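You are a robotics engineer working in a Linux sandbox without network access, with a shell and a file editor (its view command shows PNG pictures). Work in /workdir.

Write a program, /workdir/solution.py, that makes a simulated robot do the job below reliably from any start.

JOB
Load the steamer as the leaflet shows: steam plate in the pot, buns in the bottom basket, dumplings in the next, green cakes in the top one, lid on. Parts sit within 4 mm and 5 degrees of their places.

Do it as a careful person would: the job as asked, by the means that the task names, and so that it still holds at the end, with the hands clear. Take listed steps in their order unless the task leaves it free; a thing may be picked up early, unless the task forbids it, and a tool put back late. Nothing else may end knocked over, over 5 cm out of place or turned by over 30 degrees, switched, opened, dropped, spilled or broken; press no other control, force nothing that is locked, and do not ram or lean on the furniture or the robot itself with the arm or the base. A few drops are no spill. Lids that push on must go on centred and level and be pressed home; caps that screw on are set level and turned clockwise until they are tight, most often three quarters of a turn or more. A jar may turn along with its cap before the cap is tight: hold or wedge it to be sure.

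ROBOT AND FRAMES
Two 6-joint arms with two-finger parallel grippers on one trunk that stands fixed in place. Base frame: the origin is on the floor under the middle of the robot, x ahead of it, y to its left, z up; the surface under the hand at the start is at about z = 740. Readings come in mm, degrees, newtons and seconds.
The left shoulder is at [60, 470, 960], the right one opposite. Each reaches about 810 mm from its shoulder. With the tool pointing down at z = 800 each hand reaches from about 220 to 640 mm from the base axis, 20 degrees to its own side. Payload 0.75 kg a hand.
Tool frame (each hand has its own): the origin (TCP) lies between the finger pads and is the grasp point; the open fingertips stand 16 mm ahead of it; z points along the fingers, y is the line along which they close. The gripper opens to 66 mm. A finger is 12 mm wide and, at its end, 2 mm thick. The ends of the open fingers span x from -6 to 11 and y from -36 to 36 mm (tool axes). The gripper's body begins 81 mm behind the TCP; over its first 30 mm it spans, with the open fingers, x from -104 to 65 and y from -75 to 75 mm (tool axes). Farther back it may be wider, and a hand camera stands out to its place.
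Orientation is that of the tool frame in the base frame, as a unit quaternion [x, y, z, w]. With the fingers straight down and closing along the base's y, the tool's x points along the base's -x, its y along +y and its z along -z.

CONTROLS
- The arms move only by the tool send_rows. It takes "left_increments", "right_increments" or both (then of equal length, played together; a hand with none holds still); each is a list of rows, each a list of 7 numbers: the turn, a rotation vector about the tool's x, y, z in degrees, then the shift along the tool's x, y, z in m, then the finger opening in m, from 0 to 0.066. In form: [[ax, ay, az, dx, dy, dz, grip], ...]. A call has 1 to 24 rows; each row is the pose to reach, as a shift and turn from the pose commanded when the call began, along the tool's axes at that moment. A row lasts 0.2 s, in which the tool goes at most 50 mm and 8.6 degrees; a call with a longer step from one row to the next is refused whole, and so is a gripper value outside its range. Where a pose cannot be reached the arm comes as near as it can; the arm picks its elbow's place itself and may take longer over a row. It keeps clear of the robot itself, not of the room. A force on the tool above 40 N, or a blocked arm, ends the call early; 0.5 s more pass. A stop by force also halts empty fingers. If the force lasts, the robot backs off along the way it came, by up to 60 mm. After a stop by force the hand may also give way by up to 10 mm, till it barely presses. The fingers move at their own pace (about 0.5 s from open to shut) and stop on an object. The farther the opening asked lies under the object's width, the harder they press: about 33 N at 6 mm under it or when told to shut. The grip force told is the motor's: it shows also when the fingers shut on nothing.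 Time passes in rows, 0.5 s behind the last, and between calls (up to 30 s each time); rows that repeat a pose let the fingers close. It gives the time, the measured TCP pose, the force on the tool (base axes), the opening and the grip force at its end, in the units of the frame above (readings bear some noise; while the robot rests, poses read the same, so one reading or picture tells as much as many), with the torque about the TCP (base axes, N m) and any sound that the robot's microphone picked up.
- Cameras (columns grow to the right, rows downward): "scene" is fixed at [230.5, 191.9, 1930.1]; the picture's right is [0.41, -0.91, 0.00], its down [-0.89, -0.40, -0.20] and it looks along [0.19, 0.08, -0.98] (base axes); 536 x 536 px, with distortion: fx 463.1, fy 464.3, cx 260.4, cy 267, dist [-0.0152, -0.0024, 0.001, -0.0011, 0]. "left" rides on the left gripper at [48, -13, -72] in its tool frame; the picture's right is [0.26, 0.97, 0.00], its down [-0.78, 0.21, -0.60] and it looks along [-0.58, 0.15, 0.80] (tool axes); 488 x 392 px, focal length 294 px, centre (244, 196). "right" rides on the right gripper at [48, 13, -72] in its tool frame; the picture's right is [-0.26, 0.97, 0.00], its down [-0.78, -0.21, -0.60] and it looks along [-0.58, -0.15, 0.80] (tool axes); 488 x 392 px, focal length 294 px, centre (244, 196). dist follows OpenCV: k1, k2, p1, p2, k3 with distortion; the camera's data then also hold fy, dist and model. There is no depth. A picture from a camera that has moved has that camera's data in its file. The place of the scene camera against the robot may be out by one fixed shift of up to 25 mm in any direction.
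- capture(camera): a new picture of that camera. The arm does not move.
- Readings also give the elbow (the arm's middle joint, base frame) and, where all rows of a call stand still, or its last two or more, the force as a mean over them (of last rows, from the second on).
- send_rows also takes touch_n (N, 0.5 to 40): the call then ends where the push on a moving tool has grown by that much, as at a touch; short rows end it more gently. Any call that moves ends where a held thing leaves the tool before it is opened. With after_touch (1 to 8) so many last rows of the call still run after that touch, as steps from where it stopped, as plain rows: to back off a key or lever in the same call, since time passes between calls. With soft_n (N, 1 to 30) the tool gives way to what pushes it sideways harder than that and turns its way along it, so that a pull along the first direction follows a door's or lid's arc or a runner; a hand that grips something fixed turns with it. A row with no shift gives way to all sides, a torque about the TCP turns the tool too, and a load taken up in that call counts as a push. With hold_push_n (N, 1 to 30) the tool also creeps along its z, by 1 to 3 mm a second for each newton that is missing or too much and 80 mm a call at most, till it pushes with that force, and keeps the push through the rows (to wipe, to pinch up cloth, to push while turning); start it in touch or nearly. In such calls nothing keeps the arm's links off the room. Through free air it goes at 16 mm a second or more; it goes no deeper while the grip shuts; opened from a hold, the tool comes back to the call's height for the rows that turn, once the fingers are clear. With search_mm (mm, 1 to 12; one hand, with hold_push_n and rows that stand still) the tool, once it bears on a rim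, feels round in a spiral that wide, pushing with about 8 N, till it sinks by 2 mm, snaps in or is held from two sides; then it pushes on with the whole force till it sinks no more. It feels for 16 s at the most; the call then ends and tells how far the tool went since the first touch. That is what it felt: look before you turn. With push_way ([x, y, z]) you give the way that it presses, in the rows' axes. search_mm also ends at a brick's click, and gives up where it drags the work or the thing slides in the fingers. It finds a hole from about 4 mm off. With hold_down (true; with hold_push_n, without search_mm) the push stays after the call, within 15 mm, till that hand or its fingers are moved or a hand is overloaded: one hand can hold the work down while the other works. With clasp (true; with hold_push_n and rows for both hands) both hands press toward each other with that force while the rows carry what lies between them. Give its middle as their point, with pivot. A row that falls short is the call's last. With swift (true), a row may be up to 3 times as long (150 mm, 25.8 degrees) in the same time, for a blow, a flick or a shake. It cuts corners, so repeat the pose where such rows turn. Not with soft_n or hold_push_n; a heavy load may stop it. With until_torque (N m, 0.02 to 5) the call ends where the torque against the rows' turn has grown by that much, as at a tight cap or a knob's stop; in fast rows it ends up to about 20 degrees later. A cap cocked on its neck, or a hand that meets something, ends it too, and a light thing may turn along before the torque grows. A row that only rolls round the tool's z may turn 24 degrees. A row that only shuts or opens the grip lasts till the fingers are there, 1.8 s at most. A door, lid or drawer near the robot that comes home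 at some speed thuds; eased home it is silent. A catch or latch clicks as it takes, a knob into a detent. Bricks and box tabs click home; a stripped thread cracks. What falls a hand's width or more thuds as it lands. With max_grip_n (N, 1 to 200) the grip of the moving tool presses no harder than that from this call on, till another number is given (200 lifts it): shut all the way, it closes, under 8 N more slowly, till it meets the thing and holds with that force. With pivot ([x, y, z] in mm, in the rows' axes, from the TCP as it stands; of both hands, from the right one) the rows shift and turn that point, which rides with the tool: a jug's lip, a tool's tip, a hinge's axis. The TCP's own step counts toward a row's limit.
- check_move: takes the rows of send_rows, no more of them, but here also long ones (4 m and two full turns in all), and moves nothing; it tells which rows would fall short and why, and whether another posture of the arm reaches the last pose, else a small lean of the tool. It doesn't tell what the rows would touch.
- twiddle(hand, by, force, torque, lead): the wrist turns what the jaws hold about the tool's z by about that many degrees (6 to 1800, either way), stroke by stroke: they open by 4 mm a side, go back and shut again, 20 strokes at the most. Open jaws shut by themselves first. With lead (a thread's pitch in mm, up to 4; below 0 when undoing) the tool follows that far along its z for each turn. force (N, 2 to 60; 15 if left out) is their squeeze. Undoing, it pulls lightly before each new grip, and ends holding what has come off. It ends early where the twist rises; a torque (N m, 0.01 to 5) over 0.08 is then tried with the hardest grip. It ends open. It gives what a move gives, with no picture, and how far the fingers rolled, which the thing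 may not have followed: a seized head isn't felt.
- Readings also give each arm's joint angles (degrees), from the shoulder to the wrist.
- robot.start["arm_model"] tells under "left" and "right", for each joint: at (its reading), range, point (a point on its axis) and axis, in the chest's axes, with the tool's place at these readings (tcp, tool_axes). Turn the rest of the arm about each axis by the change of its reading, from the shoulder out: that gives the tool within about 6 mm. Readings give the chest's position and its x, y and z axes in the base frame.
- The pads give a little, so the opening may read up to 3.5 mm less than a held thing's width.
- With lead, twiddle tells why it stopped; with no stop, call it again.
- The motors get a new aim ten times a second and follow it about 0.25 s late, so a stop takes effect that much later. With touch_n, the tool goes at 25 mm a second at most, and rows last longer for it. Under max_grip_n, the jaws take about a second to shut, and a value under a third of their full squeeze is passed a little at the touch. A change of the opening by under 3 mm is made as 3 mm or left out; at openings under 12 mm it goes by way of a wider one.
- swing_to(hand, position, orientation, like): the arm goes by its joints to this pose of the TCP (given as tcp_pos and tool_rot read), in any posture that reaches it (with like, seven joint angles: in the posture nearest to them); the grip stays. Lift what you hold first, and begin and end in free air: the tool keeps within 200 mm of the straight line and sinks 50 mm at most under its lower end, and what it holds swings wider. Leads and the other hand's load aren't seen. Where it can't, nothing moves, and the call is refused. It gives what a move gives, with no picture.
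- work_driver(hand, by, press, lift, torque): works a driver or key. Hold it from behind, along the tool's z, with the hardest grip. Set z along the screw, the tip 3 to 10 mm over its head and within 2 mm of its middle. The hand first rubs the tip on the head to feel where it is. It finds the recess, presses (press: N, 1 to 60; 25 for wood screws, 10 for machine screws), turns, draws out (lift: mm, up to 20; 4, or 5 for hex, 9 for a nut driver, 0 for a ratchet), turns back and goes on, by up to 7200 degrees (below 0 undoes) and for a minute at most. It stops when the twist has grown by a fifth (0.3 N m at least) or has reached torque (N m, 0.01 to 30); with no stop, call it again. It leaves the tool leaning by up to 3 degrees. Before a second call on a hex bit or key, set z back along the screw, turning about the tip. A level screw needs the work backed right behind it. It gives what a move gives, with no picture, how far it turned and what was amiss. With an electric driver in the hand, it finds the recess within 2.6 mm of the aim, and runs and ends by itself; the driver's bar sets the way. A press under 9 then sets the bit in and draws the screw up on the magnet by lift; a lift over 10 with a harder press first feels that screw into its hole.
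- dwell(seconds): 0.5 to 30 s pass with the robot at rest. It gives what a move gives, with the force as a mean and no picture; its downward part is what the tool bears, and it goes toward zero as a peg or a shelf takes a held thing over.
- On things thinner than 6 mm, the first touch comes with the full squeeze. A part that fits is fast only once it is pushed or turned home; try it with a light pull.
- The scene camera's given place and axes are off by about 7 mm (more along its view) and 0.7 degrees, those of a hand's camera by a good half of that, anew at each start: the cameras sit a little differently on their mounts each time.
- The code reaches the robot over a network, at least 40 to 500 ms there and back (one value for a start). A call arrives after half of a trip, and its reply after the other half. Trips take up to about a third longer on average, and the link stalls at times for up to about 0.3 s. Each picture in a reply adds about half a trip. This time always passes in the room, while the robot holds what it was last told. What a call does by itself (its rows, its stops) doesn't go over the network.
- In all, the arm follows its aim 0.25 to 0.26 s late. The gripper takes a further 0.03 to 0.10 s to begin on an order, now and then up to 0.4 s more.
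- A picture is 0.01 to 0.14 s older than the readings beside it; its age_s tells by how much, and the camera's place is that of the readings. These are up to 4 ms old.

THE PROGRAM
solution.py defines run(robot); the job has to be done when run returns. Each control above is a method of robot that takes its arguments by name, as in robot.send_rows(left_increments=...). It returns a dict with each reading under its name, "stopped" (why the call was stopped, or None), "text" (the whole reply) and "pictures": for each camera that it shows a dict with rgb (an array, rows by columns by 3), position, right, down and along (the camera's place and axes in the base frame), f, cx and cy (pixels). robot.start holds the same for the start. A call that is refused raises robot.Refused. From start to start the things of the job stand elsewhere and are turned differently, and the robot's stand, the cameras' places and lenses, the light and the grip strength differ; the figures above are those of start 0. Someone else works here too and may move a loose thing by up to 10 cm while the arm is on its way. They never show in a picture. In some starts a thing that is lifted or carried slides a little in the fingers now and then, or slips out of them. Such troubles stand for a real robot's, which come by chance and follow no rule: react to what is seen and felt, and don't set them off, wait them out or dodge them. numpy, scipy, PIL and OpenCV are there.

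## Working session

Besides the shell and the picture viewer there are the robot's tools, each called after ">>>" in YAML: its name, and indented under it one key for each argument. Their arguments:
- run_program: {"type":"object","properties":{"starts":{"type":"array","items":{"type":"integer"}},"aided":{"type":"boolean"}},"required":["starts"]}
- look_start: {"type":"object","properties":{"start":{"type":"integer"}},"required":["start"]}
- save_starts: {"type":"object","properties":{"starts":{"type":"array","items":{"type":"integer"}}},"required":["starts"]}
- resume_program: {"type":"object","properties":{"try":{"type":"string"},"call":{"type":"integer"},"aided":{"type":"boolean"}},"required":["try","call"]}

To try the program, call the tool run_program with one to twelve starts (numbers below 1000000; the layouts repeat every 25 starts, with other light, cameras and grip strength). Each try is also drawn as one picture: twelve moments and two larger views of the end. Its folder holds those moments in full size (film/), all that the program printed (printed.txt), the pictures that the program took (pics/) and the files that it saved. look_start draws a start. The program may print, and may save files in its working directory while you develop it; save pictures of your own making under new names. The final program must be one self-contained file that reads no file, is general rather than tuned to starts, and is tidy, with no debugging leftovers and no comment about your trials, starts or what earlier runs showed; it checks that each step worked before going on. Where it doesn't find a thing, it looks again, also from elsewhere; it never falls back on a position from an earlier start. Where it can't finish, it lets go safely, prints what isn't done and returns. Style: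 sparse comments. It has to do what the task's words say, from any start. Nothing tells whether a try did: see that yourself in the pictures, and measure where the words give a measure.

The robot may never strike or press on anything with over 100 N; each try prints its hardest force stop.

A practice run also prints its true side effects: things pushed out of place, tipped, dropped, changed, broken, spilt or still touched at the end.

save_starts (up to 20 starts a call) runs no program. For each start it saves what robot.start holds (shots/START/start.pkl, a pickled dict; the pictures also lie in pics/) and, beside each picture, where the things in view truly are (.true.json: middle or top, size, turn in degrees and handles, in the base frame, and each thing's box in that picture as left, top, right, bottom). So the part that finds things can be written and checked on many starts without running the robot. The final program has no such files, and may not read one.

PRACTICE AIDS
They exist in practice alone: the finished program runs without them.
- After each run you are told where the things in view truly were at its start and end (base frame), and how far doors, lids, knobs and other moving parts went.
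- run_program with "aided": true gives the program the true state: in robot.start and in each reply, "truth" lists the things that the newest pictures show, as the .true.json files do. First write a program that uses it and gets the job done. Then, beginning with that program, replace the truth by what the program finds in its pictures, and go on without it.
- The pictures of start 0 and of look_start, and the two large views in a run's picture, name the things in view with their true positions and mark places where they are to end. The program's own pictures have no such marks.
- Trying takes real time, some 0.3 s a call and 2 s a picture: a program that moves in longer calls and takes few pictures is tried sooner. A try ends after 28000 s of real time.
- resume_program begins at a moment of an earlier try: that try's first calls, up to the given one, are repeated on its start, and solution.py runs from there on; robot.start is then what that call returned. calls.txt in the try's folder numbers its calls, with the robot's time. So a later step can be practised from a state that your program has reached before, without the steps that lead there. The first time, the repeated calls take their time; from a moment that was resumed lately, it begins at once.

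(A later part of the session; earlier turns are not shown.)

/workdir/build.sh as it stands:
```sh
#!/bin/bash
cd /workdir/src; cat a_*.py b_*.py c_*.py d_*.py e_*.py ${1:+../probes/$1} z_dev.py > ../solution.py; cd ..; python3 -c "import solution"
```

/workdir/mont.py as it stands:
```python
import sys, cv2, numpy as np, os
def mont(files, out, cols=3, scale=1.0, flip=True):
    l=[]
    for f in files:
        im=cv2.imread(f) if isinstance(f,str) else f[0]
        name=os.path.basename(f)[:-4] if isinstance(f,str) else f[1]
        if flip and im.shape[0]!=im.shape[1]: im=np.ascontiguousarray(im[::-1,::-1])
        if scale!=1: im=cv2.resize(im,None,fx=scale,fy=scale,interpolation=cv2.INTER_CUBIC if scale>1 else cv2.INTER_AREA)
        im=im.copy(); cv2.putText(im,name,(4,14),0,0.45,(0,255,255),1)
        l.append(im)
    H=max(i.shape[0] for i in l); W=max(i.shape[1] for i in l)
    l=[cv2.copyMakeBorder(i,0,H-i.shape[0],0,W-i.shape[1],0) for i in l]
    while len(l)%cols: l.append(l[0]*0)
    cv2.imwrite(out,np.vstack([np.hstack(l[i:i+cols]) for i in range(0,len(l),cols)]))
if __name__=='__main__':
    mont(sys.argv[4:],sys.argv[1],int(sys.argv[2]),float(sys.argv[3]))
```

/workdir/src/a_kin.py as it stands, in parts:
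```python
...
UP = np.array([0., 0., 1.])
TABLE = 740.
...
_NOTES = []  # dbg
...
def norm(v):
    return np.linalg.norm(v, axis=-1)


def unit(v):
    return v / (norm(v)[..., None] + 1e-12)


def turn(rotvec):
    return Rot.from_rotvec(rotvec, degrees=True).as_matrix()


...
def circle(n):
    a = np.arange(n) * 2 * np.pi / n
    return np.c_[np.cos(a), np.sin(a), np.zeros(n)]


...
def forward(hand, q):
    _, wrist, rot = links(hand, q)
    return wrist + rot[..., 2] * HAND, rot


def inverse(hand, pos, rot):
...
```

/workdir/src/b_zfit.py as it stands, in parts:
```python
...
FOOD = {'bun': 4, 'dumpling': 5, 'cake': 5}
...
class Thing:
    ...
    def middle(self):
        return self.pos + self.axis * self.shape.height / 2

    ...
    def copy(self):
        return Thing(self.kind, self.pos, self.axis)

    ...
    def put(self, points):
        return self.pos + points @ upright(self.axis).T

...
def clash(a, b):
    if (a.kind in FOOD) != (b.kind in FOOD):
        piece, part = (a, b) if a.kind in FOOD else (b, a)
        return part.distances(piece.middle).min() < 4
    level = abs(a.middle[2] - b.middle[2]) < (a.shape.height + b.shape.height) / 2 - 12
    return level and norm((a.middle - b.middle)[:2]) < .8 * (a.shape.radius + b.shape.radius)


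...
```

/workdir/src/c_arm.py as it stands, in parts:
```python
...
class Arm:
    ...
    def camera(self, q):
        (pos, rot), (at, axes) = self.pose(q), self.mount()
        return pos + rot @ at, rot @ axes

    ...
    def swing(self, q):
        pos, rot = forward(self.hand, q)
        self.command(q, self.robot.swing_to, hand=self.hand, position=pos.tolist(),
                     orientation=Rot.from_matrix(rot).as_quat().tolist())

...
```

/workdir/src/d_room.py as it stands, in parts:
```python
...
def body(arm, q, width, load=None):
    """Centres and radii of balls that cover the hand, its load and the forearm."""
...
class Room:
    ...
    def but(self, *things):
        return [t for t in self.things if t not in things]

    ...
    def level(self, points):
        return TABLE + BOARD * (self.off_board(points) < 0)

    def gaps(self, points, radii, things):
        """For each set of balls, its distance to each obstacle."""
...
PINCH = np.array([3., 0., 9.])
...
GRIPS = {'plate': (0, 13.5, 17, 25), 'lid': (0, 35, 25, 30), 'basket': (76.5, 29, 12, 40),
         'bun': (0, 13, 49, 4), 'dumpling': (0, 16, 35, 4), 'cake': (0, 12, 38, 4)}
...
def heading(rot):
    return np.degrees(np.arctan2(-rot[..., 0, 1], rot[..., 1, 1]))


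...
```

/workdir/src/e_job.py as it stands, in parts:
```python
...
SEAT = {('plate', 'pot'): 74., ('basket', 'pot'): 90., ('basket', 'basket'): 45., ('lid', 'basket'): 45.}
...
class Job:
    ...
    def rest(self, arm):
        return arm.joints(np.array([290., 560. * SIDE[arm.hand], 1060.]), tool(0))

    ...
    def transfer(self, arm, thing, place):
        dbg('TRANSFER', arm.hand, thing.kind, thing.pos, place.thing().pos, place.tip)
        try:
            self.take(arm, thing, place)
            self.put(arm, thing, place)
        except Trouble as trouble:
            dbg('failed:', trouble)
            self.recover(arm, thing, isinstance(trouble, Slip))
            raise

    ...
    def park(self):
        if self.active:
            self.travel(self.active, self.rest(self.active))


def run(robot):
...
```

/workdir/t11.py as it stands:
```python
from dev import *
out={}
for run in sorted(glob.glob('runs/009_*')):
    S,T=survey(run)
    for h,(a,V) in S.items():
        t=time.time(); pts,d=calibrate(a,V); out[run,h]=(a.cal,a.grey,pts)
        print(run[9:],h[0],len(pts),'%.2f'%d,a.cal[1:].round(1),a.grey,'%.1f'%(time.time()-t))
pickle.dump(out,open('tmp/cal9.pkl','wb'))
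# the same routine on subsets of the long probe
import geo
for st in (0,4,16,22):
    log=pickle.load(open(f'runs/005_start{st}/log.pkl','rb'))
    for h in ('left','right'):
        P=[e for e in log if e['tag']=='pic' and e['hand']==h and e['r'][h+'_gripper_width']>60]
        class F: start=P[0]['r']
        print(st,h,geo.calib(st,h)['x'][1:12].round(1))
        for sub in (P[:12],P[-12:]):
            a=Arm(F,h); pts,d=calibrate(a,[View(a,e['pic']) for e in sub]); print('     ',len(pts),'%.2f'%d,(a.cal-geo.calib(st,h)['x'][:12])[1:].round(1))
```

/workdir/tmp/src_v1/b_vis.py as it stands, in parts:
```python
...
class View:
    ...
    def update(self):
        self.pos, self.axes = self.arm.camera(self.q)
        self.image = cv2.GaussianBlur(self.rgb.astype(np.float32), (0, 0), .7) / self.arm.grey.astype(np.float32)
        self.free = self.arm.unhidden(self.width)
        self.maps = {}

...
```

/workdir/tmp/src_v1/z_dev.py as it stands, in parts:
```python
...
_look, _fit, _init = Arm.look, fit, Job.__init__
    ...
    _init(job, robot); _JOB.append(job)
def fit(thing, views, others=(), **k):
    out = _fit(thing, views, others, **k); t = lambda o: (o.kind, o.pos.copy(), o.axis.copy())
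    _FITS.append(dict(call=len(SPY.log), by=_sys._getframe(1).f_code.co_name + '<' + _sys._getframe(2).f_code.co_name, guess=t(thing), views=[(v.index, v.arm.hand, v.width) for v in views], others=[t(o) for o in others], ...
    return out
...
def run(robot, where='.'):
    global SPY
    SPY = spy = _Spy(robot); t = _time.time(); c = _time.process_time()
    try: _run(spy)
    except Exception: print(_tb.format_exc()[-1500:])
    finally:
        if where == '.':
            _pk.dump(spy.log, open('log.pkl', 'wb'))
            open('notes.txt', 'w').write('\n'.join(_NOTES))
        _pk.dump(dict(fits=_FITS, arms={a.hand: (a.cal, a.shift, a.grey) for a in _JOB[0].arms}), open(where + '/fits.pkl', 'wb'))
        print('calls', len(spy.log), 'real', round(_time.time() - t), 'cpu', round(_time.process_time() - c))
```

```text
truly, at the end (base frame, mm): steamer pot middle [627.0, 270.0, 788.0], turned 177.0 degrees; steam plate middle [668.0, -128.0, 751.0], turned 177.0 degrees; bamboo steamer basket middle [641.0, 496.0, 766.0], turned 91.0 degrees; frozen white bun middle [378.0, 277.0, 764.0], turned -90.0 degrees; frozen white bun middle [456.0, 278.0, 764.0], turned -53.0 degrees; frozen white bun middle [378.0, 198.0, 764.0], turned -16.0 degrees; frozen white bun middle [456.0, 199.0, 764.0], turned 21.0 degrees; bamboo steamer basket middle [480.0, 713.0, 766.0], turned -79.0 degrees; frozen yellow dumpling middle [379.0, 127.0, 764.0], turned -90.0 degrees; frozen yellow dumpling middle [457.0, 128.0, 764.0], turned -53.0 degrees; frozen yellow dumpling middle [330.0, 68.0, 761.0], turned 103.0 degrees; frozen yellow dumpling middle [457.0, 57.0, 764.0], turned 21.0 degrees; frozen yellow dumpling middle [557.0, -303.0, 756.0], turned -127.0 degrees; bamboo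 steamer basket middle [426.0, 486.0, 766.0], turned 8.0 degrees; frozen green rice cake middle [480.0, -8.0, 758.0], turned 102.0 degrees; frozen green rice cake middle [372.0, -10.0, 758.0], turned -31.0 degrees
Traceback (most recent call last):
  File "solution.py", line 1564, in run
    try: _run(spy)
         ~~~~^^^^^
  File "solution.py", line 1527, in run
    work()
    ~~~~^^
  File "solution.py", line 1504, in load
    self.survey()
    ~~~~~~~~~~~^^
  File "solution.py", line 1068, in survey
    self.align(arm, self.spot_all(views[arm]), self.room.things)
                    ~~~~~~~~~~~~~^^^^^^^^^^^^
  File "solution.py", line 1026, in spot_all
    found += detect(kind, views, found, most=count)
             ~~~~~~^^^^^^^^^^^^^^^^^^^^^^^^^^^^^^^^
  File "solution.py", line 535, in detect
    found.append(fit_tumbled(guess, facing(guess, views), others))
                 ~~~~~~~~~~~^^^^^^^^^^^^^^^^^^^^^^^^^^^^^^^^^^^^^
  File "solution.py", line 462, in fit_tumbled
    return max([best] + [fit(guess, views, others, *spreads) for guess in guesses], key=worth)
                         ~~~^^^^^^^^^^^^^^^^^^^^^^^^^^^^^^^^
TypeError: fit() takes from 2 to 3 positional arguments but 6 were given

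calls 35 real 72 cpu 12

start 14: the program ran to its end; ended at 62 s after 34 calls; force stops 0; side effects: none; picture: runs/013_start14/film.png
truly, at the start (base frame, mm): steamer pot middle [515.0, 200.0, 788.0], turned -30.0 degrees; steam plate middle [729.0, -216.0, 751.0], turned 70.0 degrees; bamboo steamer basket middle [524.0, 422.0, 766.0], turned -93.0 degrees; frozen white bun middle [358.0, 15.0, 764.0], turned 82.0 degrees; frozen white bun middle [362.0, 221.0, 764.0], turned -53.0 degrees; frozen white bun middle [284.0, 142.0, 764.0], turned -16.0 degrees; frozen white bun middle [362.0, 142.0, 764.0], turned 21.0 degrees; bamboo steamer basket middle [450.0, 636.0, 766.0], turned -8.0 degrees; frozen yellow dumpling middle [230.0, -8.0, 760.0], turned -105.0 degrees; frozen yellow dumpling middle [394.0, -127.0, 764.0], turned 72.0 degrees; frozen yellow dumpling middle [467.0, -357.0, 756.0], turned 91.0 degrees; frozen yellow dumpling middle [560.0, -203.0, 756.0], turned -150.0 degrees; frozen yellow dumpling middle [276.0, 52.0, 764.0], turned 83.0 degrees; bamboo steamer basket middle [325.0, 395.0, 766.0], turned -40.0 degrees; frozen green rice cake middle [527.0, -290.0, 750.0], turned -54.0 degrees; frozen green rice cake middle [284.0, -142.0, 758.0], turned -53.0 degrees
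truly, at the end (base frame, mm): steamer pot middle [515.0, 200.0, 788.0], turned -30.0 degrees; steam plate middle [729.0, -216.0, 751.0], turned 70.0 degrees; bamboo steamer basket middle [524.0, 422.0, 766.0], turned -93.0 degrees; frozen white bun middle [358.0, 15.0, 764.0], turned 82.0 degrees; frozen white bun middle [362.0, 221.0, 764.0], turned -53.0 degrees; frozen white bun middle [284.0, 142.0, 764.0], turned -16.0 degrees; frozen white bun middle [362.0, 142.0, 764.0], turned 21.0 degrees; bamboo steamer basket middle [450.0, 636.0, 766.0], turned -8.0 degrees; frozen yellow dumpling middle [230.0, -8.0, 760.0], turned -105.0 degrees; frozen yellow dumpling middle [394.0, -127.0, 764.0], turned 72.0 degrees; frozen yellow dumpling middle [467.0, -357.0, 756.0], turned 91.0 degrees; frozen yellow dumpling middle [560.0, -203.0, 756.0], turned -150.0 degrees; frozen yellow dumpling middle [276.0, 52.0, 764.0], turned 83.0 degrees; bamboo steamer basket middle [325.0, 395.0, 766.0], turned -40.0 degrees; frozen green rice cake middle [527.0, -290.0, 750.0], turned -54.0 degrees; frozen green rice cake middle [284.0, -142.0, 758.0], turned -53.0 degrees
Traceback (most recent call last):
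  File "solution.py", line 1564, in run
    try: _run(spy)
         ~~~~^^^^^
  File "solution.py", line 1527, in run
    work()
    ~~~~^^
  File "solution.py", line 1504, in load
    self.survey()
    ~~~~~~~~~~~^^
  File "solution.py", line 1068, in survey
    self.align(arm, self.spot_all(views[arm]), self.room.things)
                    ~~~~~~~~~~~~~^^^^^^^^^^^^
  File "solution.py", line 1026, in spot_all
    found += detect(kind, views, found, most=count)
             ~~~~~~^^^^^^^^^^^^^^^^^^^^^^^^^^^^^^^^
  File "solution.py", line 535, in detect
    found.append(fit_tumbled(guess, facing(guess, views), others))
                 ~~~~~~~~~~~^^^^^^^^^^^^^^^^^^^^^^^^^^^^^^^^^^^^^
  File "solution.py", line 462, in fit_tumbled
    return max([best] + [fit(guess, views, others, *spreads) for guess in guesses], key=worth)
                         ~~~^^^^^^^^^^^^^^^^^^^^^^^^^^^^^^^^
TypeError: fit() takes from 2 to 3 positional arguments but 6 were given

calls 35 real 78 cpu 11

start 16: the program ran to its end; ended at 67 s after 34 calls; force stops 0; side effects: none; picture: runs/013_start16/film.png
truly, at the start (base frame, mm): steamer pot middle [565.0, 100.0, 788.0], turned -30.0 degrees; steam plate middle [659.0, -308.0, 751.0], turned 22.0 degrees; bamboo steamer basket middle [628.0, 335.0, 766.0], turned -86.0 degrees; frozen white bun middle [326.0, 127.0, 764.0], turned 135.0 degrees; frozen white bun middle [412.0, 121.0, 764.0], turned -53.0 degrees; frozen white bun middle [284.0, 34.0, 761.0], turned 1.0 degrees; frozen white bun middle [412.0, 42.0, 764.0], turned 21.0 degrees; bamboo steamer basket middle [617.0, 591.0, 766.0], turned 20.0 degrees; frozen yellow dumpling middle [316.0, -27.0, 764.0], turned -51.0 degrees; frozen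 yellow dumpling middle [412.0, -29.0, 764.0], turned -53.0 degrees; frozen yellow dumpling middle [334.0, -100.0, 764.0], turned -16.0 degrees; frozen yellow dumpling middle [412.0, -100.0, 764.0], turned 21.0 degrees; frozen yellow dumpling middle [334.0, -171.0, 764.0], turned 58.0 degrees; bamboo steamer basket middle [401.0, 332.0, 766.0], turned -46.0 degrees; frozen green rice cake middle [330.0, -426.0, 750.0], turned -17.0 degrees; frozen green rice cake middle [494.0, -259.0, 750.0], turned 62.0 degrees
truly, at the end (base frame, mm): steamer pot middle [565.0, 100.0, 788.0], turned -30.0 degrees; steam plate middle [659.0, -308.0, 751.0], turned 22.0 degrees; bamboo steamer basket middle [628.0, 335.0, 766.0], turned -86.0 degrees; frozen white bun middle [326.0, 127.0, 764.0], turned 135.0 degrees; frozen white bun middle [412.0, 121.0, 764.0], turned -53.0 degrees; frozen white bun middle [284.0, 34.0, 761.0], turned 1.0 degrees; frozen white bun middle [412.0, 42.0, 764.0], turned 21.0 degrees; bamboo steamer basket middle [617.0, 591.0, 766.0], turned 20.0 degrees; frozen yellow dumpling middle [316.0, -27.0, 764.0], turned -51.0 degrees; frozen yellow dumpling middle [412.0, -29.0, 764.0], turned -53.0 degrees; frozen yellow dumpling middle [334.0, -100.0, 764.0], turned -16.0 degrees; frozen yellow dumpling middle [412.0, -100.0, 764.0], turned 21.0 degrees; frozen yellow dumpling middle [334.0, -171.0, 764.0], turned 58.0 degrees; bamboo steamer basket middle [401.0, 332.0, 766.0], turned -46.0 degrees; frozen green rice cake middle [330.0, -426.0, 750.0], turned -17.0 degrees; frozen green rice cake middle [494.0, -259.0, 750.0], turned 62.0 degrees
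Traceback (most recent call last):
  File "solution.py", line 1564, in run
    try: _run(spy)
         ~~~~^^^^^
  File "solution.py", line 1527, in run
    work()
    ~~~~^^
  File "solution.py", line 1504, in load
    self.survey()
    ~~~~~~~~~~~^^
  File "solution.py", line 1068, in survey
    self.align(arm, self.spot_all(views[arm]), self.room.things)
                    ~~~~~~~~~~~~~^^^^^^^^^^^^
  File "solution.py", line 1026, in spot_all
    found += detect(kind, views, found, most=count)
             ~~~~~~^^^^^^^^^^^^^^^^^^^^^^^^^^^^^^^^
  File "solution.py", line 535, in detect
    found.append(fit_tumbled(guess, facing(guess, views), others))
                 ~~~~~~~~~~~^^^^^^^^^^^^^^^^^^^^^^^^^^^^^^^^^^^^^
  File "solution.py", line 462, in fit_tumbled
    return max([best] + [fit(guess, views, others, *spreads) for guess in guesses], key=worth)
                         ~~~^^^^^^^^^^^^^^^^^^^^^^^^^^^^^^^^
TypeError: fit() takes from 2 to 3 positional arguments but 6 were given

calls 35 real 68 cpu 8

start 17: the program ran to its end; ended at 68 s after 34 calls; force stops 0; side effects: none; picture: runs/013_start17/film.png
truly, at the start (base frame, mm): steamer pot middle [565.0, 100.0, 788.0], turned -29.0 degrees; steam plate middle [624.0, -277.0, 751.0], turned -96.0 degrees; bamboo steamer basket middle [589.0, 316.0, 766.0], turned -98.0 degrees; frozen white bun middle [334.0, 121.0, 764.0], turned -90.0 degrees; frozen white bun middle [412.0, 121.0, 764.0], turned -53.0 degrees; frozen white bun middle [334.0, 42.0, 764.0], turned -16.0 degrees; frozen white bun middle [412.0, 42.0, 764.0], turned 21.0 degrees; bamboo steamer basket middle [556.0, 558.0, 766.0], turned -22.0 degrees; frozen yellow dumpling middle [305.0, -34.0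, 764.0], turned -124.0 degrees; frozen yellow dumpling middle [412.0, -29.0, 764.0], turned -53.0 degrees; frozen yellow dumpling middle [334.0, -100.0, 764.0], turned -16.0 degrees; frozen yellow dumpling middle [442.0, -101.0, 764.0], turned -91.0 degrees; bamboo steamer basket middle [375.0, 295.0, 766.0], turned -40.0 degrees; frozen green rice cake middle [391.0, -209.0, 758.0], turned -180.0 degrees; frozen green rice cake middle [301.0, -351.0, 758.0], turned 102.0 degrees; frozen green rice cake middle [326.0, -202.0, 758.0], turned -168.0 degrees
truly, at the end (base frame, mm): steamer pot middle [565.0, 100.0, 788.0], turned -29.0 degrees; steam plate middle [624.0, -277.0, 751.0], turned -96.0 degrees; bamboo steamer basket middle [589.0, 316.0, 766.0], turned -98.0 degrees; frozen white bun middle [334.0, 121.0, 764.0], turned -90.0 degrees; frozen white bun middle [412.0, 121.0, 764.0], turned -53.0 degrees; frozen white bun middle [334.0, 42.0, 764.0], turned -16.0 degrees; frozen white bun middle [412.0, 42.0, 764.0], turned 21.0 degrees; bamboo steamer basket middle [556.0, 558.0, 766.0], turned -22.0 degrees; frozen yellow dumpling middle [305.0, -34.0, 764.0], turned -124.0 degrees; frozen yellow dumpling middle [412.0, -29.0, 764.0], turned -53.0 degrees; frozen yellow dumpling middle [334.0, -100.0, 764.0], turned -16.0 degrees; frozen yellow dumpling middle [479.0, -402.0, 756.0], turned -70.0 degrees; frozen yellow dumpling middle [442.0, -101.0, 764.0], turned -91.0 degrees; bamboo steamer basket middle [375.0, 295.0, 766.0], turned -40.0 degrees; frozen green rice cake middle [391.0, -209.0, 758.0], turned -180.0 degrees; frozen green rice cake middle [301.0, -351.0, 758.0], turned 102.0 degrees
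Traceback (most recent call last):
  File "solution.py", line 1564, in run
    try: _run(spy)
         ~~~~^^^^^
  File "solution.py", line 1527, in run
    work()
    ~~~~^^
  File "solution.py", line 1504, in load
    self.survey()
    ~~~~~~~~~~~^^
  File "solution.py", line 1068, in survey
    self.align(arm, self.spot_all(views[arm]), self.room.things)
                    ~~~~~~~~~~~~~^^^^^^^^^^^^
  File "solution.py", line 1026, in spot_all
    found += detect(kind, views, found, most=count)
             ~~~~~~^^^^^^^^^^^^^^^^^^^^^^^^^^^^^^^^
  File "solution.py", line 535, in detect
    found.append(fit_tumbled(guess, facing(guess, views), others))
                 ~~~~~~~~~~~^^^^^^^^^^^^^^^^^^^^^^^^^^^^^^^^^^^^^
  File "solution.py", line 462, in fit_tumbled
    return max([best] + [fit(guess, views, others, *spreads) for guess in guesses], key=worth)
                         ~~~^^^^^^^^^^^^^^^^^^^^^^^^^^^^^^^^
TypeError: fit() takes from 2 to 3 positional arguments but 6 were given

calls 35 real 69 cpu 7

start 20: the program ran to its end; ended at 68 s after 34 calls; force stops 0; side effects: none; picture: runs/013_start20/film.png
truly, at the start (base frame, mm): steamer pot middle [515.0, 150.0, 788.0], turned -30.0 degrees; steam plate middle [574.0, -311.0, 751.0], turned 150.0 degrees; bamboo steamer basket middle [570.0, 392.0, 766.0], turned -78.0 degrees; frozen white bun middle [284.0, 171.0, 764.0], turned -90.0 degrees; frozen white bun middle [362.0, 171.0, 764.0], turned -53.0 degrees; frozen white bun middle [249.0, 100.0, 764.0], turned -7.0 degrees; frozen white bun middle [362.0, 92.0, 764.0], turned 21.0 degrees; bamboo steamer basket middle [463.0, 636.0, 766.0], turned 114.0 degrees; frozen yellow dumpling middle [284.0, 21.0,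 764.0], turned -90.0 degrees; frozen yellow dumpling middle [362.0, 21.0, 764.0], turned -53.0 degrees; frozen yellow dumpling middle [438.0, -325.0, 756.0], turned 90.0 degrees; frozen yellow dumpling middle [362.0, -50.0, 764.0], turned 21.0 degrees; frozen yellow dumpling middle [236.0, -40.0, 761.0], turned 157.0 degrees; bamboo steamer basket middle [334.0, 351.0, 766.0], turned -39.0 degrees; frozen green rice cake middle [417.0, -239.0, 753.0], turned -93.0 degrees; frozen green rice cake middle [436.0, -430.0, 750.0], turned -175.0 degrees
truly, at the end (base frame, mm): steamer pot middle [515.0, 150.0, 788.0], turned -30.0 degrees; steam plate middle [574.0, -311.0, 751.0], turned 150.0 degrees; bamboo steamer basket middle [570.0, 392.0, 766.0], turned -78.0 degrees; frozen white bun middle [362.0, 171.0, 764.0], turned -53.0 degrees; frozen white bun middle [249.0, 100.0, 764.0], turned -7.0 degrees; frozen white bun middle [362.0, 92.0, 764.0], turned 21.0 degrees; bamboo steamer basket middle [463.0, 636.0, 766.0], turned 114.0 degrees; frozen yellow dumpling middle [284.0, 21.0, 764.0], turned -90.0 degrees; frozen yellow dumpling middle [362.0, 21.0, 764.0], turned -53.0 degrees; frozen yellow dumpling middle [438.0, -325.0, 756.0], turned 90.0 degrees; frozen yellow dumpling middle [362.0, -50.0, 764.0], turned 21.0 degrees; frozen yellow dumpling middle [236.0, -40.0, 761.0], turned 157.0 degrees; bamboo steamer basket middle [334.0, 351.0, 766.0], turned -39.0 degrees; frozen green rice cake middle [417.0, -239.0, 753.0], turned -93.0 degrees; frozen green rice cake middle [436.0, -430.0, 750.0], turned -175.0 degrees; frozen green rice cake middle [353.0, -213.0, 758.0], turned -6.0 degrees
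Traceback (most recent call last):
  File "solution.py", line 1564, in run
    try: _run(spy)
         ~~~~^^^^^
  File "solution.py", line 1527, in run
    work()
    ~~~~^^
  File "solution.py", line 1504, in load
    self.survey()
    ~~~~~~~~~~~^^
  File "solution.py", line 1068, in survey
    self.align(arm, self.spot_all(views[arm]), self.room.things)
                    ~~~~~~~~~~~~~^^^^^^^^^^^^
  File "solution.py", line 1026, in spot_all
    found += detect(kind, views, found, most=count)
             ~~~~~~^^^^^^^^^^^^^^^^^^^^^^^^^^^^^^^^
  File "solution.py", line 535, in detect
    found.append(fit_tumbled(guess, facing(guess, views), others))
                 ~~~~~~~~~~~^^^^^^^^^^^^^^^^^^^^^^^^^^^^^^^^^^^^^
  File "solution.py", line 462, in fit_tumbled
    return max([best] + [fit(guess, views, others, *spreads) for guess in guesses], key=worth)
                         ~~~^^^^^^^^^^^^^^^^^^^^^^^^^^^^^^^^
TypeError: fit() takes from 2 to 3 positional arguments but 6 were given

calls 35 real 68 cpu 7

start 24: the program ran to its end; ended at 66 s after 34 calls; force stops 0; side effects: none; picture: runs/013_start24/film.png
truly, at the start (base frame, mm): steamer pot middle [565.0, 200.0, 788.0], turned -30.0 degrees; steam plate middle [652.0, -216.0, 751.0], turned -42.0 degrees; bamboo steamer basket middle [570.0, 405.0, 766.0], turned -90.0 degrees; frozen white bun middle [334.0, 221.0, 764.0], turned -90.0 degrees; frozen white bun middle [412.0, 221.0, 764.0], turned -53.0 degrees; frozen white bun middle [288.0, 133.0, 762.0], turned 25.0 degrees; frozen white bun middle [412.0, 142.0, 764.0], turned 21.0 degrees; bamboo steamer basket middle [557.0, 685.0, 766.0], turned 68.0 degrees; frozen yellow dumpling middle [286.0, 57.0,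 761.0], turned -72.0 degrees; frozen yellow dumpling middle [466.0, 24.0, 762.0], turned 90.0 degrees; frozen yellow dumpling middle [359.0, 4.0, 764.0], turned 179.0 degrees; frozen yellow dumpling middle [405.0, -50.0, 764.0], turned 14.0 degrees; frozen yellow dumpling middle [334.0, -71.0, 764.0], turned 58.0 degrees; bamboo steamer basket middle [375.0, 395.0, 766.0], turned -40.0 degrees; frozen green rice cake middle [505.0, -227.0, 750.0], turned -146.0 degrees; frozen green rice cake middle [361.0, -348.0, 750.0], turned 12.0 degrees
truly, at the end (base frame, mm): steamer pot middle [565.0, 200.0, 788.0], turned -30.0 degrees; steam plate middle [652.0, -216.0, 751.0], turned -42.0 degrees; bamboo steamer basket middle [570.0, 405.0, 766.0], turned -90.0 degrees; frozen white bun middle [334.0, 221.0, 764.0], turned -90.0 degrees; frozen white bun middle [412.0, 221.0, 764.0], turned -53.0 degrees; frozen white bun middle [288.0, 133.0, 762.0], turned 25.0 degrees; frozen white bun middle [412.0, 142.0, 764.0], turned 21.0 degrees; bamboo steamer basket middle [557.0, 685.0, 766.0], turned 68.0 degrees; frozen yellow dumpling middle [286.0, 57.0, 761.0], turned -72.0 degrees; frozen yellow dumpling middle [466.0, 24.0, 762.0], turned 90.0 degrees; frozen yellow dumpling middle [359.0, 4.0, 764.0], turned 179.0 degrees; frozen yellow dumpling middle [405.0, -50.0, 764.0], turned 14.0 degrees; bamboo steamer basket middle [375.0, 395.0, 766.0], turned -40.0 degrees; frozen green rice cake middle [505.0, -227.0, 750.0], turned -146.0 degrees; frozen green rice cake middle [361.0, -348.0, 750.0], turned 12.0 degrees; frozen green rice cake middle [517.0, -156.0, 750.0], turned -90.0 degrees
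Traceback (most recent call last):
  File "solution.py", line 1564, in run
    try: _run(spy)
         ~~~~^^^^^
  File "solution.py", line 1527, in run
    work()
    ~~~~^^
  File "solution.py", line 1504, in load
    self.survey()
    ~~~~~~~~~~~^^
  File "solution.py", line 1068, in survey
    self.align(arm, self.spot_all(views[arm]), self.room.things)
                    ~~~~~~~~~~~~~^^^^^^^^^^^^
  File "solution.py", line 1026, in spot_all
    found += detect(kind, views, found, most=count)
             ~~~~~~^^^^^^^^^^^^^^^^^^^^^^^^^^^^^^^^
  File "solution.py", line 535, in detect
    found.append(fit_tumbled(guess, facing(guess, views), others))
                 ~~~~~~~~~~~^^^^^^^^^^^^^^^^^^^^^^^^^^^^^^^^^^^^^
  File "solution.py", line 462, in fit_tumbled
    return max([best] + [fit(guess, views, others, *spreads) for guess in guesses], key=worth)
                         ~~~^^^^^^^^^^^^^^^^^^^^^^^^^^^^^^^^
TypeError: fit() takes from 2 to 3 positional arguments but 6 were given

calls 35 real 68 cpu 7
```

```bash
cd /workdir && python3 - <<'E'
p='src/z_dev.py'; s=open(p).read()
s=s.replace("def fit(thing, views, others=(), **k):\n    out = _fit(thing, views, others, **k)","def fit(thing, views, others=(), *a, **k):\n    k.update(zip(('side', 'up', 'tilt'), a)); out = _fit(thing, views, others, **k)")
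s=s.replace("print(_tb.format_exc()[-1500:])","print(_tb.format_exc()[-330:]); _NOTES.append(_tb.format_exc())")
open(p,'w').write(s)
E
./build.sh; head -c 700 tmp/layouts.txt; ls shots | tr '\n' ' '; ls shots/3 shots/3/pics; head -c 600 shots/3/pics/*scene*true.json
```

```text
0 cam [ 230.5  191.9 1930.1] 463.1 L [316.6, 274.3, 1088.5] R [352.6, -27.0, 980.9] [0.1, -0.1, 960.1]
    pot {(200, 177, 97)} 565,300,788/y-30
    plate {(134, 134, 22)} 681,-119,751
    basket {(165, 165, 52)} 581,515,766 479,775,766 375,495,766
    bun {(50, 48, 33)} 319,315,764 412,321,764 334,242,764 412,242,764
    dumpling {(36, 36, 33)} 501,-67,756 432,113,764 346,110,764 378,-213,756 393,8,764
    cake {(39, 38, 21)} 283,108,755/t16 303,-42,758
1 cam [ 192.6 -181.2 1847. ] 546.5 L [385.2, 162.1, 982.6] R [380.9, -172.0, 983.1] [0.1, 0.1, 960.2]
    pot {(200, 177, 97)} 515,200,788/y-30
    plate {(134, 134, 22)} 567,-215,751
    basket {(165, 165, 52)} 553,427,766 412,643,766 325,30 1 10 11 12 13 14 15 16 17 18 19 2 20 21 22 23 24 3 4 5 6 7 8 9 shots/3:
pics
start.pkl

shots/3/pics:
000_left.json
000_left.png
000_left.true.json
000_right.json
000_right.png
000_right.true.json
000_scene.json
000_scene.png
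000_scene.true.json
{"time_s": 0.0, "things": [{"name": "steamer pot", "centre": [615.0, 150.0, 788.0], "size": [200.0, 177.0, 97.0], "yaw": -30.0, "tilt": 0, "foot_top_z": [740.0, 837.0], "box": [134, 161, 219, 241]}, {"name": "steam plate", "centre": [608.0, -253.0, 751.0], "size": [134.0, 134.0, 22.0], "yaw": 174.0, "tilt": 0, "foot_top_z": [740.0, 762.0], "box": [213, 105, 262, 133]}, {"name": "bamboo steamer basket", "centre": [656.0, 379.0, 766.0], "size": [165.0, 165.0, 52.0], "yaw": 174.0, "tilt": 0, "foot_top_z": [740.0, 792.0], "box": [71, 246, 162, 328]}, {"name": "frozen white bun", "centre": [366.0, 
```

```bash
cd /workdir && cat >> tmp/t11.py <<'E'
    if len(job.room.things) == 20 and job.room.leaflet is not None:
        pickle.dump(([(t.kind, t.pos, t.axis, t.yaw) for t in job.room.things], job.room.board, job.room.leaflet, job.room.extent, log[0][2]), open('tmp/map_%s.pkl' % run.split('start')[1], 'wb'))
E
(python3 tmp/t11.py runs/009_start{1,3,6,10,14} runs/011_start0 > tmp/o1 2>&1 &  python3 tmp/t11.py runs/009_start{15,17,18,23} runs/011_start4 > tmp/o2 2>&1; wait); ls tmp/map_*
cat > mock.py <<'E'
"""Kinematic stand-in for the simulator, to exercise the job's logic. usage: mock.py start [seed slip]"""
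import sys, dev
from dev import *
start = sys.argv[1]; seed = int(sys.argv[2]) if len(sys.argv) > 2 else 0; SLIP = float(sys.argv[3]) if len(sys.argv) > 3 else 0
rng = np.random.default_rng(seed)
things, board, leaflet, extent, first = pickle.load(open('tmp/map_%s.pkl' % start, 'rb'))
def make():
    out = []
    for k, p, a, y in things: t = Thing(k, p, a); t.yaw = y; out.append(t)
    return out
W = Room(); W.things, W.board, W.leaflet = make(), board, leaflet
W.things[0].yaw = -30. if start != '13' else -3.
def fall(t, random=False):
    m = t.middle; tilt = t.tilt
    if t.kind in FOOD:
        if random: tilt = rng.choice([0, 90, 180] if t.kind != 'bun' else [0, 180]); t.axis = circle(36)[rng.integers(36)]; m = m + rng.normal(size=3) * 15
        side = unit(t.axis * [1, 1, 0])
        lim = {'bun': (70, 70), 'dumpling': (35, 140), 'cake': (50, 125)}[t.kind]
        t.axis = UP if tilt < lim[0] else -UP if tilt >= lim[1] else side
    else: t.axis = UP
    z = W.level(m)
    for o in W.things:
        d = norm((o.pos - m)[:2])
        if o is not t and o.kind not in FOOD and d < o.shape.radius and o.pos[2] < m[2]:
            z = max(z, o.pos[2] + (SEAT.get((t.kind, o.kind), 0) if t.kind not in FOOD else {'basket': 12, 'lid': 24}.get(o.kind, 3)))
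    t.pos = m - t.axis * t.shape.height / 2
    t.pos = t.pos + UP * (z - t.put(t.shape.dome if t.kind in FOOD else t.shape.skin)[:, 2].min())
class Robot:
    class Refused(Exception): pass
    start = first; calls = 0; worst = 0
    def __init__(s): s.held = {}; s.w = dict(left=66., right=66.)
    def reply(s, stopped=None):
        s.calls += 1; return dict(stopped=stopped)
    def swing_to(s, hand, position, orientation):
        s.q[hand] = s.cmd[hand] = inverse(hand, np.array(position), Rot.from_quat(orientation).as_matrix()); return s.reply()
    def send_rows(s, max_grip_n=None, **k):
        (name, rows), = k.items(); h = name.split('_')[0]; p0, r0 = forward(h, s.cmd[h]); assert len(rows) <= 24
        for row in np.array(rows):
            p, r = p0 + r0 @ row[3:6] * 1000, r0 @ turn(row[:3]); s.q[h] = s.cmd[h] = inverse(h, p, r)
            if h in s.held:
                t, lp, la, ly = s.held[h]; t.pos, t.axis = p + r @ lp, r @ la
                if ly is not None: t.yaw = ly + heading(r)
                if row[6] > .001: del s.held[h]; t.pos = t.pos + rng.normal(size=3) * .9; fall(t)
                elif rng.random() < SLIP:
                    del s.held[h]; fall(t, True); s.w[h] = 0; print('   (slip %s -> %s tilt %.0f)' % (t.kind, t.middle.round(), t.tilt)); return s.reply('stopped: the held thing left the tool; x')
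            if h not in s.held:
                if row[6] < .001 and s.w[h] > 0:
                    s.w[h] = 0
                    for t in W.things:
                        rad, hh, w, _ = GRIPS[t.kind]; rel = p + r @ PINCH - t.pos - t.axis * hh
                        if abs(norm(rel) - rad) < 7: s.held[h] = t, (t.pos - p) @ r, t.axis @ r, None if t.yaw is None else t.yaw - heading(r); s.w[h] = w - .5; break
                elif row[6] > .001: s.w[h] = row[6] * 1000
            load = s.held[h][0] if h in s.held else None
            g = W.gaps(*body(arms[h], s.q[h][None], max(s.w[h], 12)), W.but(load)).min()
            if g < -3.5: print('   (hand gap %.1f at %s)' % (g, p.round()))
        return s.reply()
robot = Robot(); job = Job(robot); arms = {a.hand: a for a in job.arms}
robot.q = {h: a.q for h, a in arms.items()}; robot.cmd = dict(robot.q)
def note(arm, reply): arm.q, arm.width = robot.q[arm.hand], robot.w[arm.hand]
Arm.note = note; Arm.play = lambda arm, q: (np.zeros(6), np.zeros(6))
class Shot:
    def __init__(s, arm): s.pos = arm.camera(arm.q)[0]; s.axes = arm.camera(arm.q)[1]; robot.calls += 1
    def sees(s, t): return unit(t.middle - s.pos) @ s.axes[:, 2] > .75 and norm(t.middle - s.pos) < 600
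Arm.look = lambda arm: Shot(arm)
def true(t, reach):
    c = [o for o in W.things if o.kind == t.kind and norm(o.middle - t.middle) < reach]
    return min(c, key=lambda o: norm(o.middle - t.middle)) if c else None
def seen_as(o):
    t = o.copy(); t.match, t.points = .8, 200; return t
def fit(t, views, others=(), **k):
    o = true(t, 16); out = t.copy(); out.points = 200 * any(v.sees(t) for v in views)
    return seen_as(o) if o and out.points and o.axis @ t.axis > .8 else out
def fit_tumbled(t, views, others): return seen_as(true(t, 16)) if true(t, 16) else t.copy()
def detect(kind, views, others, levels=(TABLE,), most=1):
    return [seen_as(o) for o in W.things if o.kind == kind and any(v.sees(o) for v in views) and not any(clash(o, k) for k in others) and (o.pos[2] < 790 or abs(o.middle[2] - np.array(levels) - 15).min() < 20)][:most]
dev.fit, dev.fit_tumbled, dev.detect = fit, fit_tumbled, detect
dev.slat_direction = lambda t, v: true(t, 16).yaw; dev.handle_direction = lambda t, v: W.things[0].yaw
def survey():
    for a in job.arms: a.swing(job.rest(a))
    r = job.room; r.things, r.board, r.leaflet, r.extent = make(), board, leaflet, extent; job.stack = r.things[:1]
job.survey = survey
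t0 = time.time()
try: job.load(); job.park()
except Trouble as e: print('STOPPED', e)
finally: open('tmp/mock_%s.txt' % start, 'w').write('\n'.join(n for n in dev._NOTES if '   follow' not in n and '   route' not in n))
puts = [float(n.split()[-1]) for n in dev._NOTES if ' put ' in n]
print(start, 'left', job.to_do, 'calls', robot.calls, 'transfers', sum('TRANSFER' in n for n in dev._NOTES), 'worst puts', sorted(puts)[-3:], '%.0fs' % (time.time() - t0))
E
timeout 500 python3 mock.py 0 2>&1 | tail -20
```

```text
tmp/map_0.pkl
tmp/map_1.pkl
tmp/map_10.pkl
tmp/map_14.pkl
tmp/map_15.pkl
tmp/map_17.pkl
tmp/map_18.pkl
tmp/map_23.pkl
tmp/map_4.pkl
tmp/map_6.pkl
    self.transfer(arm, thing, there)
    ~~~~~~~~~~~~~^^^^^^^^^^^^^^^^^^^
  File "/workdir/src/e_job.py", line 440, in transfer
    self.take(arm, thing, place)
    ~~~~~~~~~^^^^^^^^^^^^^^^^^^^
  File "/workdir/src/e_job.py", line 352, in take
    arm.set_fingers(0., max_grip_n=force)
    ~~~~~~~~~~~~~~~^^^^^^^^^^^^^^^^^^^^^^
  File "/workdir/src/c_arm.py", line 135, in set_fingers
    self.send([self.aim] * 3, **options)
    ~~~~~~~~~^^^^^^^^^^^^^^^^^^^^^^^^^^^
  File "/workdir/src/c_arm.py", line 147, in send
    self.command(batch[-1], self.robot.send_rows, **{self.hand + '_increments': rows.tolist()}, **options)
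    ~~~~~~~~~~~~^^^^^^^^^^^^^^^^^^^^^^^^^^^^^^^^^^^^^^^^^^^^^^^^^^^^^^^^^^^^^^^^^^^^^^^^^^^^^^^^^^^^^^^^^^
  File "/workdir/src/c_arm.py", line 63, in command
    reply = control(**arguments)
  File "/workdir/mock.py", line 50, in send_rows
    rad, hh, w, _ = GRIPS[t.kind]; rel = p + r @ PINCH - t.pos - t.axis * hh
                    ~~~~~^^^^^^^^
KeyError: 'pot'
```

```bash
cd /workdir && sed -i 's/                    for t in W.things:$/                    for t in W.things[1:]:/' mock.py && (for s in 0 1 10 14 15; do timeout 500 python3 mock.py $s 2>&1 | tail -6 | cut -c1-200; done > tmp/o1 & for s in 17 18 23 4 6; do timeout 500 python3 mock.py $s 2>&1 | tail -6| cut -c1-200; done > tmp/o2; wait); cat tmp/o1 tmp/o2
```

```text
0 left [] calls 596 transfers 25 worst puts [15.79, 18.34, 19.83] 74s
1 left [] calls 614 transfers 26 worst puts [15.96, 19.78, 20.14] 87s
   (hand gap -4.4 at [616. 189. 954.])
   (hand gap -4.4 at [616. 189. 954.])
   (hand gap -4.4 at [616. 189. 957.])
   (hand gap -4.4 at [616. 189. 964.])
   (hand gap -3.9 at [616. 189. 973.])
10 left [] calls 763 transfers 32 worst puts [59.72, 62.64, 64.27] 98s
trying again: no clear way for the left arm
14 left [] calls 692 transfers 29 worst puts [16.35, 18.36, 21.99] 80s
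15 left [] calls 619 transfers 26 worst puts [15.74, 18.75, 20.41] 66s
   (hand gap -4.3 at [575. 145. 952.])
   (hand gap -4.3 at [575. 145. 952.])
   (hand gap -4.3 at [575. 145. 955.])
   (hand gap -4.3 at [575. 145. 962.])
   (hand gap -3.9 at [575. 145. 971.])
17 left [] calls 709 transfers 30 worst puts [44.95, 57.82, 69.58] 109s
18 left [] calls 636 transfers 27 worst puts [24.61, 27.3, 29.62] 82s
23 left [] calls 662 transfers 28 worst puts [28.59, 28.95, 39.49] 75s
4 left [] calls 679 transfers 29 worst puts [22.72, 23.36, 26.77] 95s
6 left [] calls 637 transfers 27 worst puts [27.25, 29.28, 37.1] 79s
```

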